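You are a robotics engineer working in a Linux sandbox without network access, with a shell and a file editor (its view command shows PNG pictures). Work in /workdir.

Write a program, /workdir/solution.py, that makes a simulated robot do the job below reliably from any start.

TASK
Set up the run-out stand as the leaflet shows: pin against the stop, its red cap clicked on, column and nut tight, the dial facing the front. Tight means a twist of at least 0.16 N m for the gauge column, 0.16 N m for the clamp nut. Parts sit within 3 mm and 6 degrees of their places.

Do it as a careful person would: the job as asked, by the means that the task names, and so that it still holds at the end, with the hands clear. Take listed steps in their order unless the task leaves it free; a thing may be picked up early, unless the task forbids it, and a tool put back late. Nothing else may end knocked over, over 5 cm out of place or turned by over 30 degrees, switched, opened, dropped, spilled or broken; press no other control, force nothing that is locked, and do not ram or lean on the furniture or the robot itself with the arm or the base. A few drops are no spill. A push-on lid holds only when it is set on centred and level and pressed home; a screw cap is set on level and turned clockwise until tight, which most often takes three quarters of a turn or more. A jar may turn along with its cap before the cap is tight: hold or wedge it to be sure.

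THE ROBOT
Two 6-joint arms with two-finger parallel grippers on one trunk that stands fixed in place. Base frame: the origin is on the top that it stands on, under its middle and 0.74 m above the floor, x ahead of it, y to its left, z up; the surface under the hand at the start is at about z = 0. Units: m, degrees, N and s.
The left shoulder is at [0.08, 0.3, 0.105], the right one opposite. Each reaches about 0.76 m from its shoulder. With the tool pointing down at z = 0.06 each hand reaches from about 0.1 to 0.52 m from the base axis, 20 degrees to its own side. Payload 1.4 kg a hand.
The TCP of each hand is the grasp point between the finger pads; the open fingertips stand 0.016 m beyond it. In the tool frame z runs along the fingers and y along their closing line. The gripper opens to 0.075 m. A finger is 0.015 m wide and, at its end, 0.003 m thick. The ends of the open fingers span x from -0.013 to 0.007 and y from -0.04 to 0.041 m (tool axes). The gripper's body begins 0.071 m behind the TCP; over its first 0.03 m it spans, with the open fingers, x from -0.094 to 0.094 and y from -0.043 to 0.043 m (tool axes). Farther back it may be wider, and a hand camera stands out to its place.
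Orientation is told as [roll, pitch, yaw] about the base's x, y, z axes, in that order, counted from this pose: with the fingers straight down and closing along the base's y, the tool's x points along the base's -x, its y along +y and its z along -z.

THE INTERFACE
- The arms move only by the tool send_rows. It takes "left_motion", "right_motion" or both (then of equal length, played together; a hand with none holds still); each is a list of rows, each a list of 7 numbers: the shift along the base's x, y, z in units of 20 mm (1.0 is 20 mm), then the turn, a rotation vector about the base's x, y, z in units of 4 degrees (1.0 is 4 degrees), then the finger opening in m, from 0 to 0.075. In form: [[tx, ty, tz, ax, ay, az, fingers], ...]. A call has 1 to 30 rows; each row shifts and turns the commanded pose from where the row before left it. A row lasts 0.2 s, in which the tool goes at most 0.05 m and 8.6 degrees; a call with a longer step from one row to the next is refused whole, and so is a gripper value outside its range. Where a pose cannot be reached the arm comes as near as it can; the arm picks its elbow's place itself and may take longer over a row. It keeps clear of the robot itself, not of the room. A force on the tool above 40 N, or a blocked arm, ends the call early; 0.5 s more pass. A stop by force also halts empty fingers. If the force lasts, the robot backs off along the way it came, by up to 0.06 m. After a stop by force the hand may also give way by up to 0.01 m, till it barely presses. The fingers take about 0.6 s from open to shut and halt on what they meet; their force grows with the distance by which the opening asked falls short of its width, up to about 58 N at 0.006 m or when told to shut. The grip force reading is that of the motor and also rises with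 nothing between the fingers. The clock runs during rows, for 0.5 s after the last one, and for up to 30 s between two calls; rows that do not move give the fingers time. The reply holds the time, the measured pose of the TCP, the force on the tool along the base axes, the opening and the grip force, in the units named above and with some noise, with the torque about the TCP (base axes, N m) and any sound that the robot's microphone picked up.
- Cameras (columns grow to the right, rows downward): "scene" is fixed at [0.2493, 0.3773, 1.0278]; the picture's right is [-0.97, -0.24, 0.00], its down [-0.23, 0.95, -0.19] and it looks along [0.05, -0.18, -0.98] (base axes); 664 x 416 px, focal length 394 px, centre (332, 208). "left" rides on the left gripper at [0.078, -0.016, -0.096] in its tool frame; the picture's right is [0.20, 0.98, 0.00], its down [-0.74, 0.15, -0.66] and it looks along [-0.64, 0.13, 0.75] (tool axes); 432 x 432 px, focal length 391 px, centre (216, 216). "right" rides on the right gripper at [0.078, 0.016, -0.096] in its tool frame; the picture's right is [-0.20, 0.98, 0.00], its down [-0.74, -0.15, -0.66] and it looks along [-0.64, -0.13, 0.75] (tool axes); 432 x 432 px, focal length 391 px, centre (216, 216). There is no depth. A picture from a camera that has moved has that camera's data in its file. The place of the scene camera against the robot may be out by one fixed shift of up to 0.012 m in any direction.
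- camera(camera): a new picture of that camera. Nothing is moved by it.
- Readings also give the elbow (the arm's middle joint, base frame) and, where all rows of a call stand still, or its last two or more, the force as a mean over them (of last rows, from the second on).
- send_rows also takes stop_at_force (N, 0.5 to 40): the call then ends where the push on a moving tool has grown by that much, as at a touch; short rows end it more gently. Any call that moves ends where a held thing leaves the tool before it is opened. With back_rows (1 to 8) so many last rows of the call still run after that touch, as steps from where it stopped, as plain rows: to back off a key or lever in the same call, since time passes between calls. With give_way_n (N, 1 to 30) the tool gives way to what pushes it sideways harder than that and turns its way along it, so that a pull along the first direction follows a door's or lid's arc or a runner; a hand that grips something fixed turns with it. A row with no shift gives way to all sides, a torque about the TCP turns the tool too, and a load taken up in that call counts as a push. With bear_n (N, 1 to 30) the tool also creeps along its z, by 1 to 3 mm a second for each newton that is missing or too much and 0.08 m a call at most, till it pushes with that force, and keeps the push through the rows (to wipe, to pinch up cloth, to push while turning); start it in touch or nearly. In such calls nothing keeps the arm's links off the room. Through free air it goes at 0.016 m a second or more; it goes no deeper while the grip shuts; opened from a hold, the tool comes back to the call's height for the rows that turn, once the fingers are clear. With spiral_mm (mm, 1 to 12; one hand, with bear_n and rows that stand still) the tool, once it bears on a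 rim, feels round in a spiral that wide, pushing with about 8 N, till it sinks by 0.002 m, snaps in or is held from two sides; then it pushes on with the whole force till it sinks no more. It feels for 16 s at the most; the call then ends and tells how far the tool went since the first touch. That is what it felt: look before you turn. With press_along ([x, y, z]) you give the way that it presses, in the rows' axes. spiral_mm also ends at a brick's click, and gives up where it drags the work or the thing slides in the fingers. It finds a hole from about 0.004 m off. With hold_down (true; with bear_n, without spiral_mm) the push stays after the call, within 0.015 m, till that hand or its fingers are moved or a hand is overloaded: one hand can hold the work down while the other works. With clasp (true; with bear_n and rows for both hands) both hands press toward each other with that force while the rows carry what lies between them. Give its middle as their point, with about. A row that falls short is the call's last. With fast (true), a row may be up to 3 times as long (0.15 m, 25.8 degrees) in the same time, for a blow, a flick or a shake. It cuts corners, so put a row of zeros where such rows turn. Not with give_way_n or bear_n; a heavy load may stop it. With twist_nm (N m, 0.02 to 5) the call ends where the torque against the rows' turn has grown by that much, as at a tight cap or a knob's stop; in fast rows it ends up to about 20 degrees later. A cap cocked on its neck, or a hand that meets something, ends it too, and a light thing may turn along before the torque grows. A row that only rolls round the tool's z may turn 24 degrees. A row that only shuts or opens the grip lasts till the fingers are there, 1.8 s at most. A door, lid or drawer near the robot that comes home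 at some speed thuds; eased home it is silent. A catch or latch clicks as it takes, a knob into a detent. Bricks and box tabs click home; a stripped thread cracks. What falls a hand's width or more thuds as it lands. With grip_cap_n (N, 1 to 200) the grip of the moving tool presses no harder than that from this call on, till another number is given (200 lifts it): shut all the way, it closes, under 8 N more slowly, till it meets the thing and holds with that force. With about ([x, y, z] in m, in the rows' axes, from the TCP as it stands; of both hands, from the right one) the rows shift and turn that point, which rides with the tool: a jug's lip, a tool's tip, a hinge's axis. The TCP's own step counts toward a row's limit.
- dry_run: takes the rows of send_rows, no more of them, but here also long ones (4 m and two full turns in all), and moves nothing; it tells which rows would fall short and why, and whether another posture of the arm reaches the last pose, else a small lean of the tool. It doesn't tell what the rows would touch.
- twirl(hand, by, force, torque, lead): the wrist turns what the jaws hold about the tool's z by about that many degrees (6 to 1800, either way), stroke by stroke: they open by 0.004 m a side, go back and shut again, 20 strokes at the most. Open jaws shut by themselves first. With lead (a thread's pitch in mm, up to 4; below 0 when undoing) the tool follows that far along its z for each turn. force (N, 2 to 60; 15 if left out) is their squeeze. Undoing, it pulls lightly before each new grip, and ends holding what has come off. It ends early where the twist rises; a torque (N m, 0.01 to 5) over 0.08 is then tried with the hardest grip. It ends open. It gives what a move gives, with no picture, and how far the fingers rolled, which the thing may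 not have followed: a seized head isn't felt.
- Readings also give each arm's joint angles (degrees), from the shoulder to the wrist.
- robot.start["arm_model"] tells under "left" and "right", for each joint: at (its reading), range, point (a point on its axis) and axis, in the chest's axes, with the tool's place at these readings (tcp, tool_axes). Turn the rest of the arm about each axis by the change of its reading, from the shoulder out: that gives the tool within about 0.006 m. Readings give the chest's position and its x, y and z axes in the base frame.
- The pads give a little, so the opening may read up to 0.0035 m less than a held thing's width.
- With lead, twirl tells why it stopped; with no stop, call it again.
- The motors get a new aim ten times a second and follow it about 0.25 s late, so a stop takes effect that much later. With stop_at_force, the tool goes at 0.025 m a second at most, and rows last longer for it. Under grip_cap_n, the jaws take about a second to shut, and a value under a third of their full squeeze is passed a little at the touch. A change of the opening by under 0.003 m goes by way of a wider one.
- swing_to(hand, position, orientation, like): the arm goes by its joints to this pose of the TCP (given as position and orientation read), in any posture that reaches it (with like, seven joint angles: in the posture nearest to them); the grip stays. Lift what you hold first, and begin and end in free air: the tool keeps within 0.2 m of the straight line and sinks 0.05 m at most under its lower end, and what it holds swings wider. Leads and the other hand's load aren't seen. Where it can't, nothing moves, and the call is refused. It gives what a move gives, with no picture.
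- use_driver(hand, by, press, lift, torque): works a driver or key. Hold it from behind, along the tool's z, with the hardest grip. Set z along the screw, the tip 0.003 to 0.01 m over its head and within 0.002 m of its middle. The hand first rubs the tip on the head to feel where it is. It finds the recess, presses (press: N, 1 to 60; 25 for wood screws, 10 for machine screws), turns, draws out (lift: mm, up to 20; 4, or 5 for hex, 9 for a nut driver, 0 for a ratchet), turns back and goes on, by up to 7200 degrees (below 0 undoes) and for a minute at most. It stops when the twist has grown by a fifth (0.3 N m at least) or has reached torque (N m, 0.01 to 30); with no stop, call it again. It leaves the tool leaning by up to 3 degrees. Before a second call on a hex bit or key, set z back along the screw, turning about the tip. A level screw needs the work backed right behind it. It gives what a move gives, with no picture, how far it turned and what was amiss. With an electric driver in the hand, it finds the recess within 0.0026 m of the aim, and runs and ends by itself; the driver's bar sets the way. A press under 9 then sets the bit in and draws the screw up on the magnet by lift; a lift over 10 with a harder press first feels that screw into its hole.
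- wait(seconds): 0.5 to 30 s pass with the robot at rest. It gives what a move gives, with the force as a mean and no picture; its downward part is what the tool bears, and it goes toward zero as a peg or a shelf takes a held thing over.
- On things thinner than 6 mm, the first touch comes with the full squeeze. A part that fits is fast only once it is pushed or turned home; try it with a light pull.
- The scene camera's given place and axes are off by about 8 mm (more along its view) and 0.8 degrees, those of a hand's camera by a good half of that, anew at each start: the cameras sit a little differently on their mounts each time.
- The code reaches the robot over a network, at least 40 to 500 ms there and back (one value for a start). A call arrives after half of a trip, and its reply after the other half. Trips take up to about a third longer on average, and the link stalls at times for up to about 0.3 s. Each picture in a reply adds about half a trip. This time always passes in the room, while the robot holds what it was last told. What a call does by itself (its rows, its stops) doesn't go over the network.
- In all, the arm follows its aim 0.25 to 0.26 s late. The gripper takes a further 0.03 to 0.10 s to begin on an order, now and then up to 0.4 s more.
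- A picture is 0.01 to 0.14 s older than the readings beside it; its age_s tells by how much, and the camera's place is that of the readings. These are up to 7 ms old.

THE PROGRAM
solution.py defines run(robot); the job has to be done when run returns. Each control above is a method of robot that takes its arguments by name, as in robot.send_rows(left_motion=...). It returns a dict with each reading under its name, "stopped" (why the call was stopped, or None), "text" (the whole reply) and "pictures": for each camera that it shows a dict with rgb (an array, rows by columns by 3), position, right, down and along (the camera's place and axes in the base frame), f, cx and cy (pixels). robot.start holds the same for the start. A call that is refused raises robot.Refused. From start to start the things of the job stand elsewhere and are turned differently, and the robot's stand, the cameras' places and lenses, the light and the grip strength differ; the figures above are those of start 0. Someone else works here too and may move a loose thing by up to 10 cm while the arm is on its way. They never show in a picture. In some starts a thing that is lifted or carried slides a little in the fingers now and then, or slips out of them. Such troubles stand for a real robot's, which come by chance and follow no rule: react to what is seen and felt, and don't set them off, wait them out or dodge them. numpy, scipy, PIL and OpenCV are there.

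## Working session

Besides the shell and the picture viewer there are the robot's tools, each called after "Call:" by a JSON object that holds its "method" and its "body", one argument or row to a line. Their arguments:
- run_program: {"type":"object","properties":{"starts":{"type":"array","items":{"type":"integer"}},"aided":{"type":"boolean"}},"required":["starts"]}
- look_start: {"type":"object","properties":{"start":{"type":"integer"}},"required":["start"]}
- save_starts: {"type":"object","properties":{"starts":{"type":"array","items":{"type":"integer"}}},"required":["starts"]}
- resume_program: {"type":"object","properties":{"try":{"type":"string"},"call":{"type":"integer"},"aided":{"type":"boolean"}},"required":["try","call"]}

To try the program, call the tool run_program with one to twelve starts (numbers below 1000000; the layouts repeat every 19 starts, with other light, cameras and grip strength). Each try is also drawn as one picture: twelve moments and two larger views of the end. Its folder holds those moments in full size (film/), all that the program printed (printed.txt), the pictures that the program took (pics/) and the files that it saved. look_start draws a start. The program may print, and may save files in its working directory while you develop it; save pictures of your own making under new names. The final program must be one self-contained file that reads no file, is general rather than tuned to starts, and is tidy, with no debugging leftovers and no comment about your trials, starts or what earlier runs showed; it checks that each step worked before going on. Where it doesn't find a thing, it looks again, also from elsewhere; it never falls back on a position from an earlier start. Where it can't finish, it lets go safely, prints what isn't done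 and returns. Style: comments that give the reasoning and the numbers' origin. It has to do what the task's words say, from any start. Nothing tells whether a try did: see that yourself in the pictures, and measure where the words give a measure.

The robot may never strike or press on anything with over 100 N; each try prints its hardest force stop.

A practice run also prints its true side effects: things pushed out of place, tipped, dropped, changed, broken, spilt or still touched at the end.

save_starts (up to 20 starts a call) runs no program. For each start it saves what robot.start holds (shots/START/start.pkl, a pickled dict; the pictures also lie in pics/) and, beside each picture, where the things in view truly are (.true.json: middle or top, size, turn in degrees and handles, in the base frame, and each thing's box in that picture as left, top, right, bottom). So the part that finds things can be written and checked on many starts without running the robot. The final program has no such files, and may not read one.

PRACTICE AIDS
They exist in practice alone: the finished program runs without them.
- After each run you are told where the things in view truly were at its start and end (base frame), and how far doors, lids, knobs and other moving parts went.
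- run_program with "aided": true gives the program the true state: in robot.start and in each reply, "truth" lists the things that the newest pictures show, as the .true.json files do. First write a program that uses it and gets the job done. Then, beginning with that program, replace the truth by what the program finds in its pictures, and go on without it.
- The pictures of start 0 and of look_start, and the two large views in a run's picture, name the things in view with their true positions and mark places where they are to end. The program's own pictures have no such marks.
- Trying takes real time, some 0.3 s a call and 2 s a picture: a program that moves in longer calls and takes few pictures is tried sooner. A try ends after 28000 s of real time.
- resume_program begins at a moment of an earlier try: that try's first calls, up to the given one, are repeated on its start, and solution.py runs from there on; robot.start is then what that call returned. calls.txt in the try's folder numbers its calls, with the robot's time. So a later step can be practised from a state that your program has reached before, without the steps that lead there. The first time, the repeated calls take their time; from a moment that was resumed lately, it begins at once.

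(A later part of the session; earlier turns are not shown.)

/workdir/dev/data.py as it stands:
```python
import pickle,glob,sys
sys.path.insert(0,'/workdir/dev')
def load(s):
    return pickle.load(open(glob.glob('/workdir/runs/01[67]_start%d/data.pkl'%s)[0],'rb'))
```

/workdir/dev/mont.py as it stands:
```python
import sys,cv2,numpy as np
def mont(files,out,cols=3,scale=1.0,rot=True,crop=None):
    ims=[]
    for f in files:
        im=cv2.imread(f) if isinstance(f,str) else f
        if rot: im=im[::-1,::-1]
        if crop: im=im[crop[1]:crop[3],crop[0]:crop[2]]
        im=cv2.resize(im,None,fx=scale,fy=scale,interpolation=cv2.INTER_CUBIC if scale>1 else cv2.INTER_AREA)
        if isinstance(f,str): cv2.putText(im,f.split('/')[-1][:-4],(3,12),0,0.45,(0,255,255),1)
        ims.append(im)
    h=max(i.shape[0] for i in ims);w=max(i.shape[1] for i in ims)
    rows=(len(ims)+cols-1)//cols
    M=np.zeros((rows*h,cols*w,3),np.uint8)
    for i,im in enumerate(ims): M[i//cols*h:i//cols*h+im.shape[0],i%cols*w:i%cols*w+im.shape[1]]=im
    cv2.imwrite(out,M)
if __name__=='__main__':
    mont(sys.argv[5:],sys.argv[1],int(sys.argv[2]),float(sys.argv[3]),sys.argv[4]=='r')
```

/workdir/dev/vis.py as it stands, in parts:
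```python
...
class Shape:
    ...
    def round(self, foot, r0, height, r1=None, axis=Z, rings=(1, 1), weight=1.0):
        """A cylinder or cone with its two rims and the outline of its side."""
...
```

View /tmp/a.png

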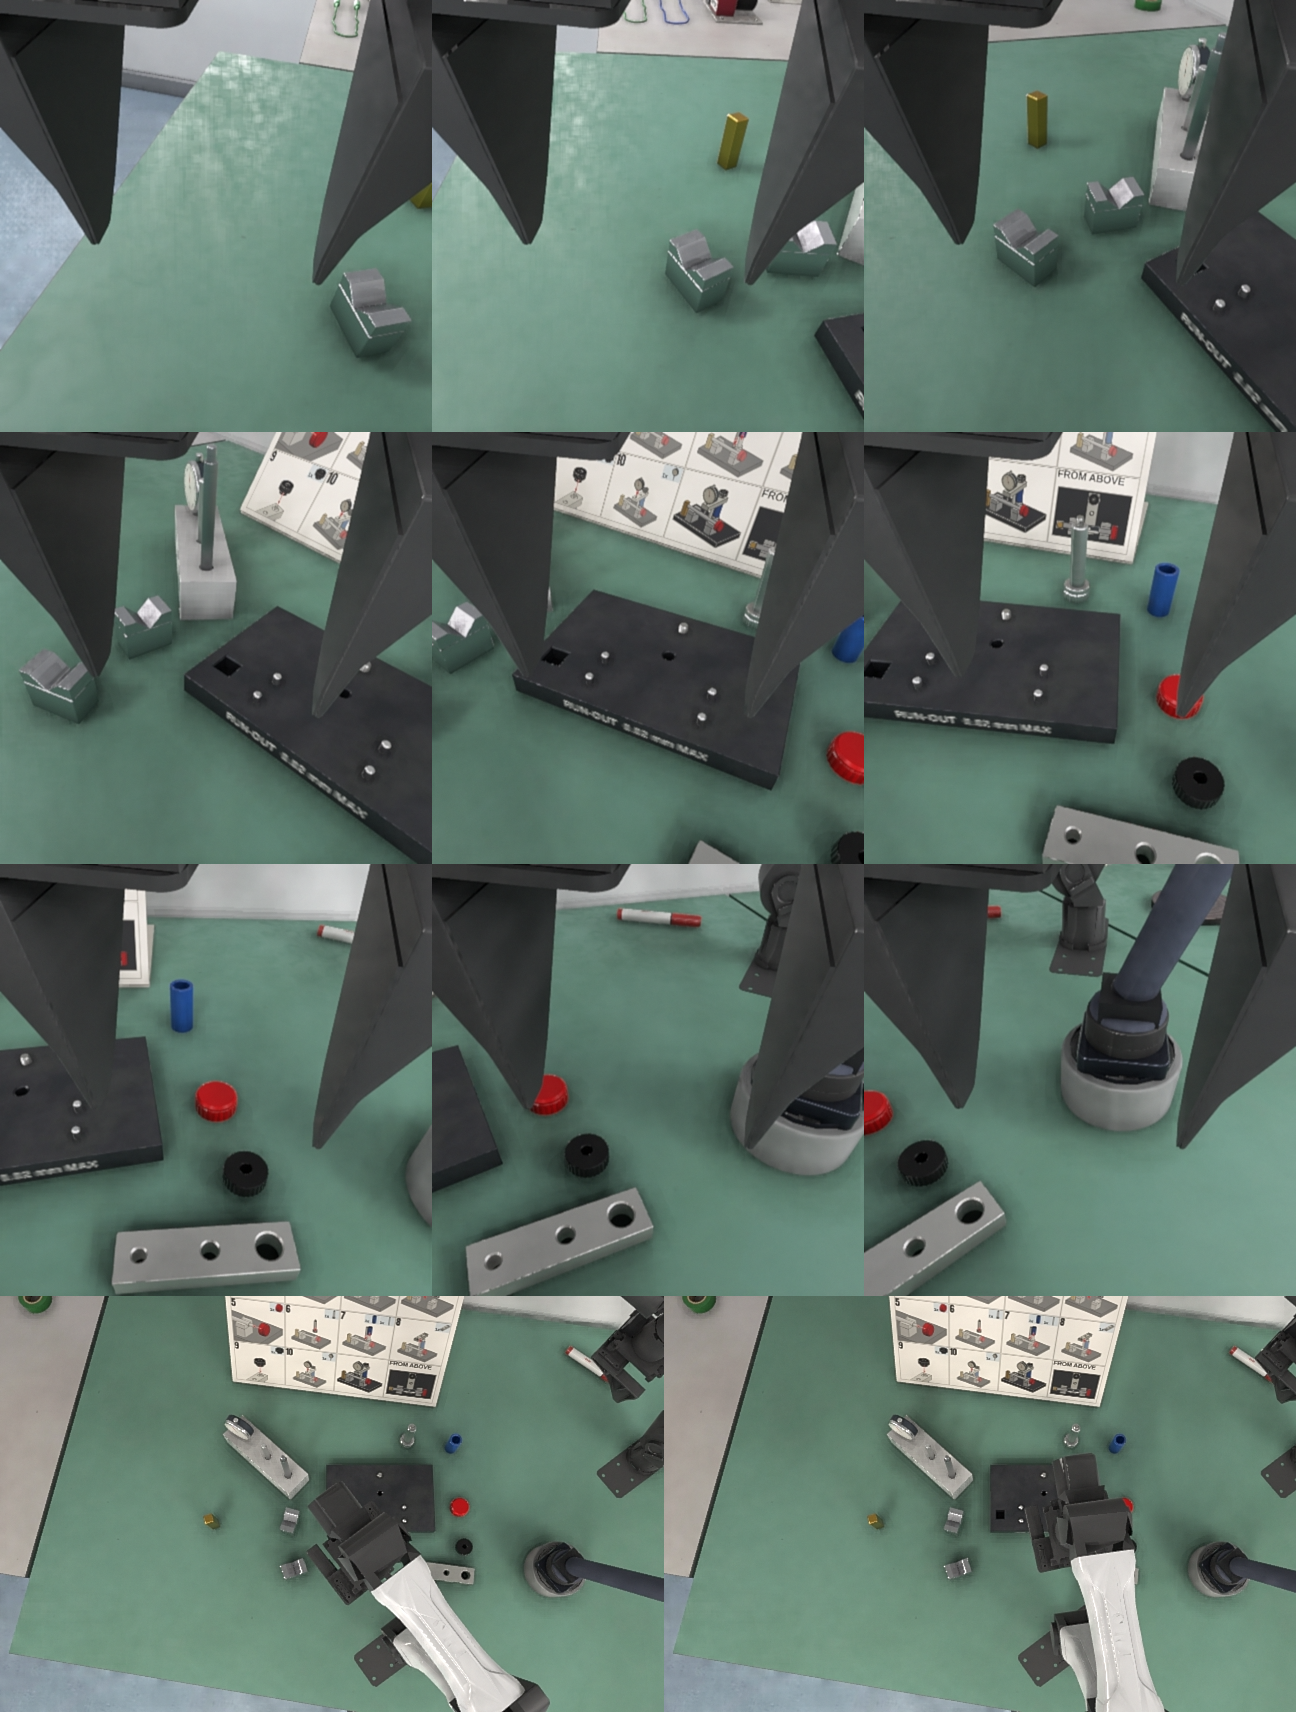

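```bash
cd /workdir/dev; cat > t16.py <<'E'
from data import *
import cv2,numpy as np
def classes(rgb):
    t=cv2.GaussianBlur(rgb.astype(np.float32),(0,0),0.7)+8
    r,g,b=t.transpose(2,0,1);v=t.mean(2)
    green=(g-np.maximum(r,(r+b)/2))/v
    mat=(green>0.12)
    level=np.median(v[mat])
    lab=np.zeros(v.shape,int)+4
    lab[mat]=0
    lab[(v<0.62*level)&~mat]=5
    lab[r>1.7*g]=1
    lab[(b>1.25*g)&(b>1.6*r)]=2
    lab[(np.minimum(r,g)>1.5*b)&(r>0.85*g)]=3
    return lab,level,np.median(t[mat],0)
pal=np.array([(0,120,0),(0,0,255),(255,0,0),(0,200,255),(220,220,220),(0,0,0)],np.uint8)
ims=[]
for s in range(19):
    D=load(s);sw=[v for v in D['views'] if v['tag']=='sweep'];sc=[v for v in D['views'] if v['tag']=='scene'][0]
    v=sw[2 if s%2 else 5];lab,l,m=classes(v['pic']['rgb']);print(s,len(sw),m.round(),classes(sc['pic']['rgb'])[2].round(),[round(classes(v['pic']['rgb'])[1]) for v in sw],np.round(sc['pic']['position'],2))
    if s<12: ims+=[v['pic']['rgb'][::-1,::-1,::-1],pal[lab][::-1,::-1]]
from mont import mont
mont(ims,'/tmp/a.png',6,0.55,False)
E
python t16.py
```

```text
0 9 [101. 125. 108.] [103. 122. 102.] [147, 142, 133, 145, 120, 111, 109, 106, 100] [0.25 0.38 1.03]
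1 9 [ 82. 111. 100.] [ 79. 107.  97.] [119, 111, 98, 104, 97, 90, 88, 85, 83] [0.14 0.49 1.07]
2 9 [ 96. 124. 111.] [ 81. 103.  90.] [144, 140, 122, 125, 127, 110, 109, 112, 110] [0.72 0.85 0.72]
3 9 [141. 176. 145.] [ 84. 109.  91.] [173, 165, 154, 147, 143, 123, 124, 131, 124] [-0.12  0.26  1.39]
4 9 [60. 77. 64.] [72. 92. 80.] [86, 81, 73, 77, 73, 67, 67, 73, 72] [0.13 0.33 1.06]
5 9 [116. 149. 130.] [ 81. 102.  85.] [143, 136, 132, 135, 116, 110, 100, 103, 106] [0.63 1.11 0.9 ]
6 9 [ 96. 122. 107.] [79. 99. 85.] [138, 143, 137, 124, 118, 108, 99, 103, 99] [-0.55 -0.36  0.91]
7 9 [ 84. 115. 109.] [102. 145. 144.] [105, 94, 103, 92, 76, 88, 83, 87, 93] [0.29 0.5  1.02]
8 9 [ 79. 102.  92.] [ 84. 109.  96.] [108, 99, 98, 89, 93, 91, 76, 92, 85] [0.07 0.41 1.03]
9 9 [67. 85. 73.] [76. 97. 82.] [86, 81, 75, 72, 68, 59, 61, 68, 66] [0.22 0.6  1.02]
10 9 [ 88. 114. 102.] [ 87. 111.  99.] [96, 89, 90, 90, 90, 102, 107, 106, 103] [ 0.13 -0.46  1.37]
11 9 [ 90. 113. 100.] [ 85. 108.  93.] [108, 105, 101, 102, 96, 95, 87, 85, 85] [0.22 0.46 1.05]
12 9 [ 78. 112. 106.] [ 80. 108.  99.] [113, 109, 108, 101, 90, 99, 98, 94, 103] [0.44 0.94 0.65]
13 9 [ 99. 130. 116.] [108. 140. 122.] [140, 142, 115, 112, 106, 113, 116, 114, 127] [0.17 0.38 1.02]
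14 9 [119. 153. 135.] [ 84. 103.  88.] [124, 113, 124, 113, 134, 136, 134, 143, 143] [ 0.   -0.39  1.41]
15 9 [106. 137. 119.] [100. 131. 112.] [142, 120, 121, 134, 125, 130, 135, 150, 155] [ 0.48 -0.87  0.69]
16 9 [106. 143. 129.] [ 87. 110.  92.] [178, 178, 156, 155, 138, 126, 121, 123, 130] [0.   0.63 1.35]
17 9 [ 91. 114.  98.] [76. 96. 85.] [113, 113, 101, 102, 100, 96, 94, 92, 102] [0.26 0.38 1.03]
18 9 [ 95. 122. 111.] [ 88. 119. 109.] [143, 126, 121, 120, 119, 109, 103, 114, 114] [0.2  0.63 1.35]
```

View /tmp/a.png

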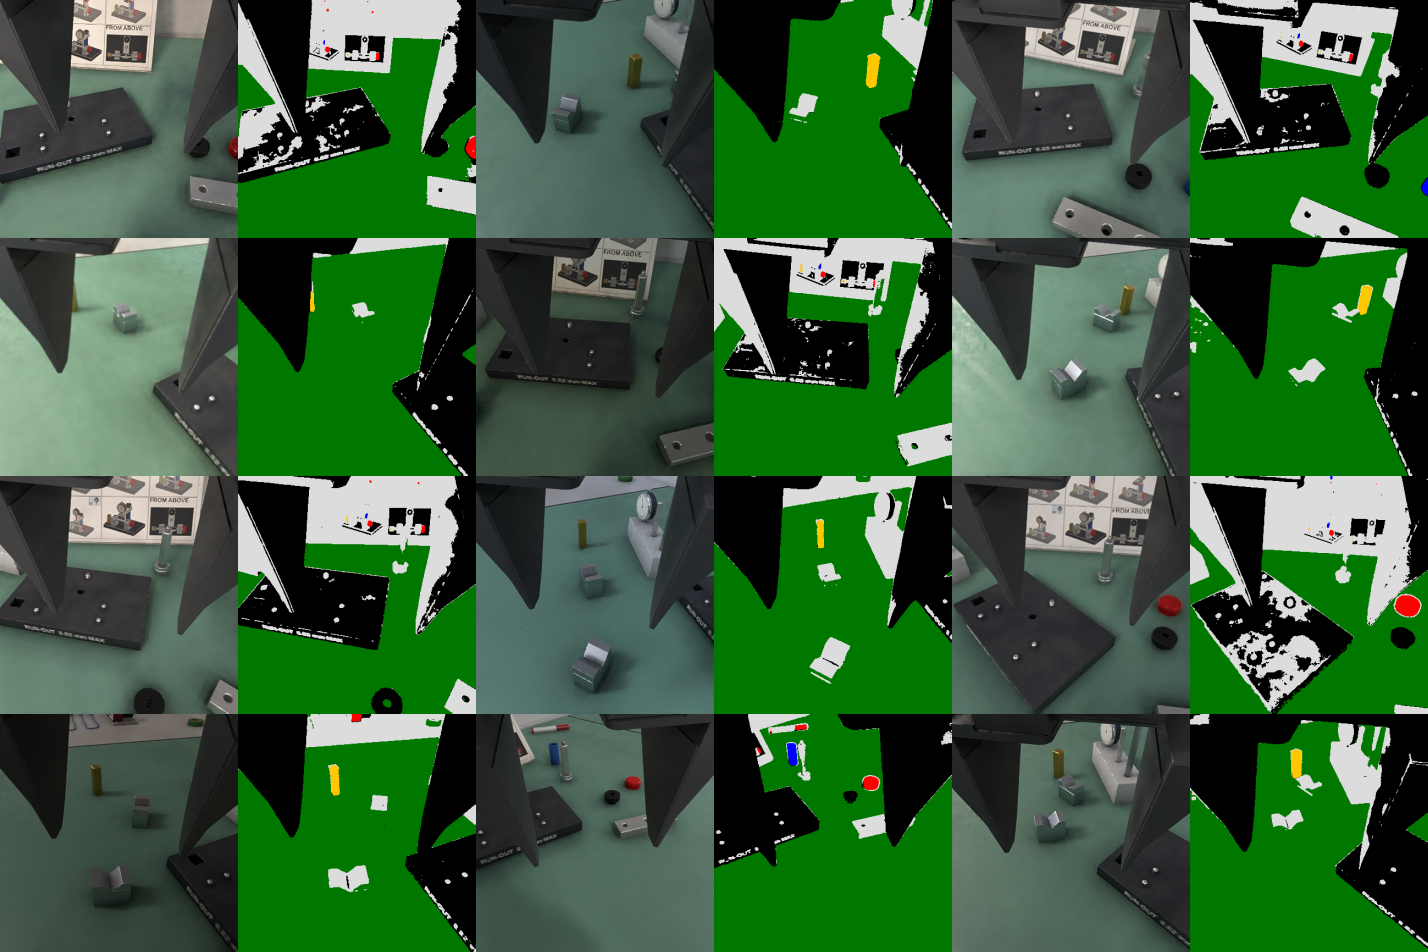

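```bash
cd /workdir/dev; python -c "
from data import *
from mont import mont
mont([[v for v in load(s)['views'] if v['tag']=='scene'][0]['pic']['rgb'][:,:,::-1].copy() for s in range(19)],'/tmp/a.png',4,0.6,False)"
```

```text
(no output)
```

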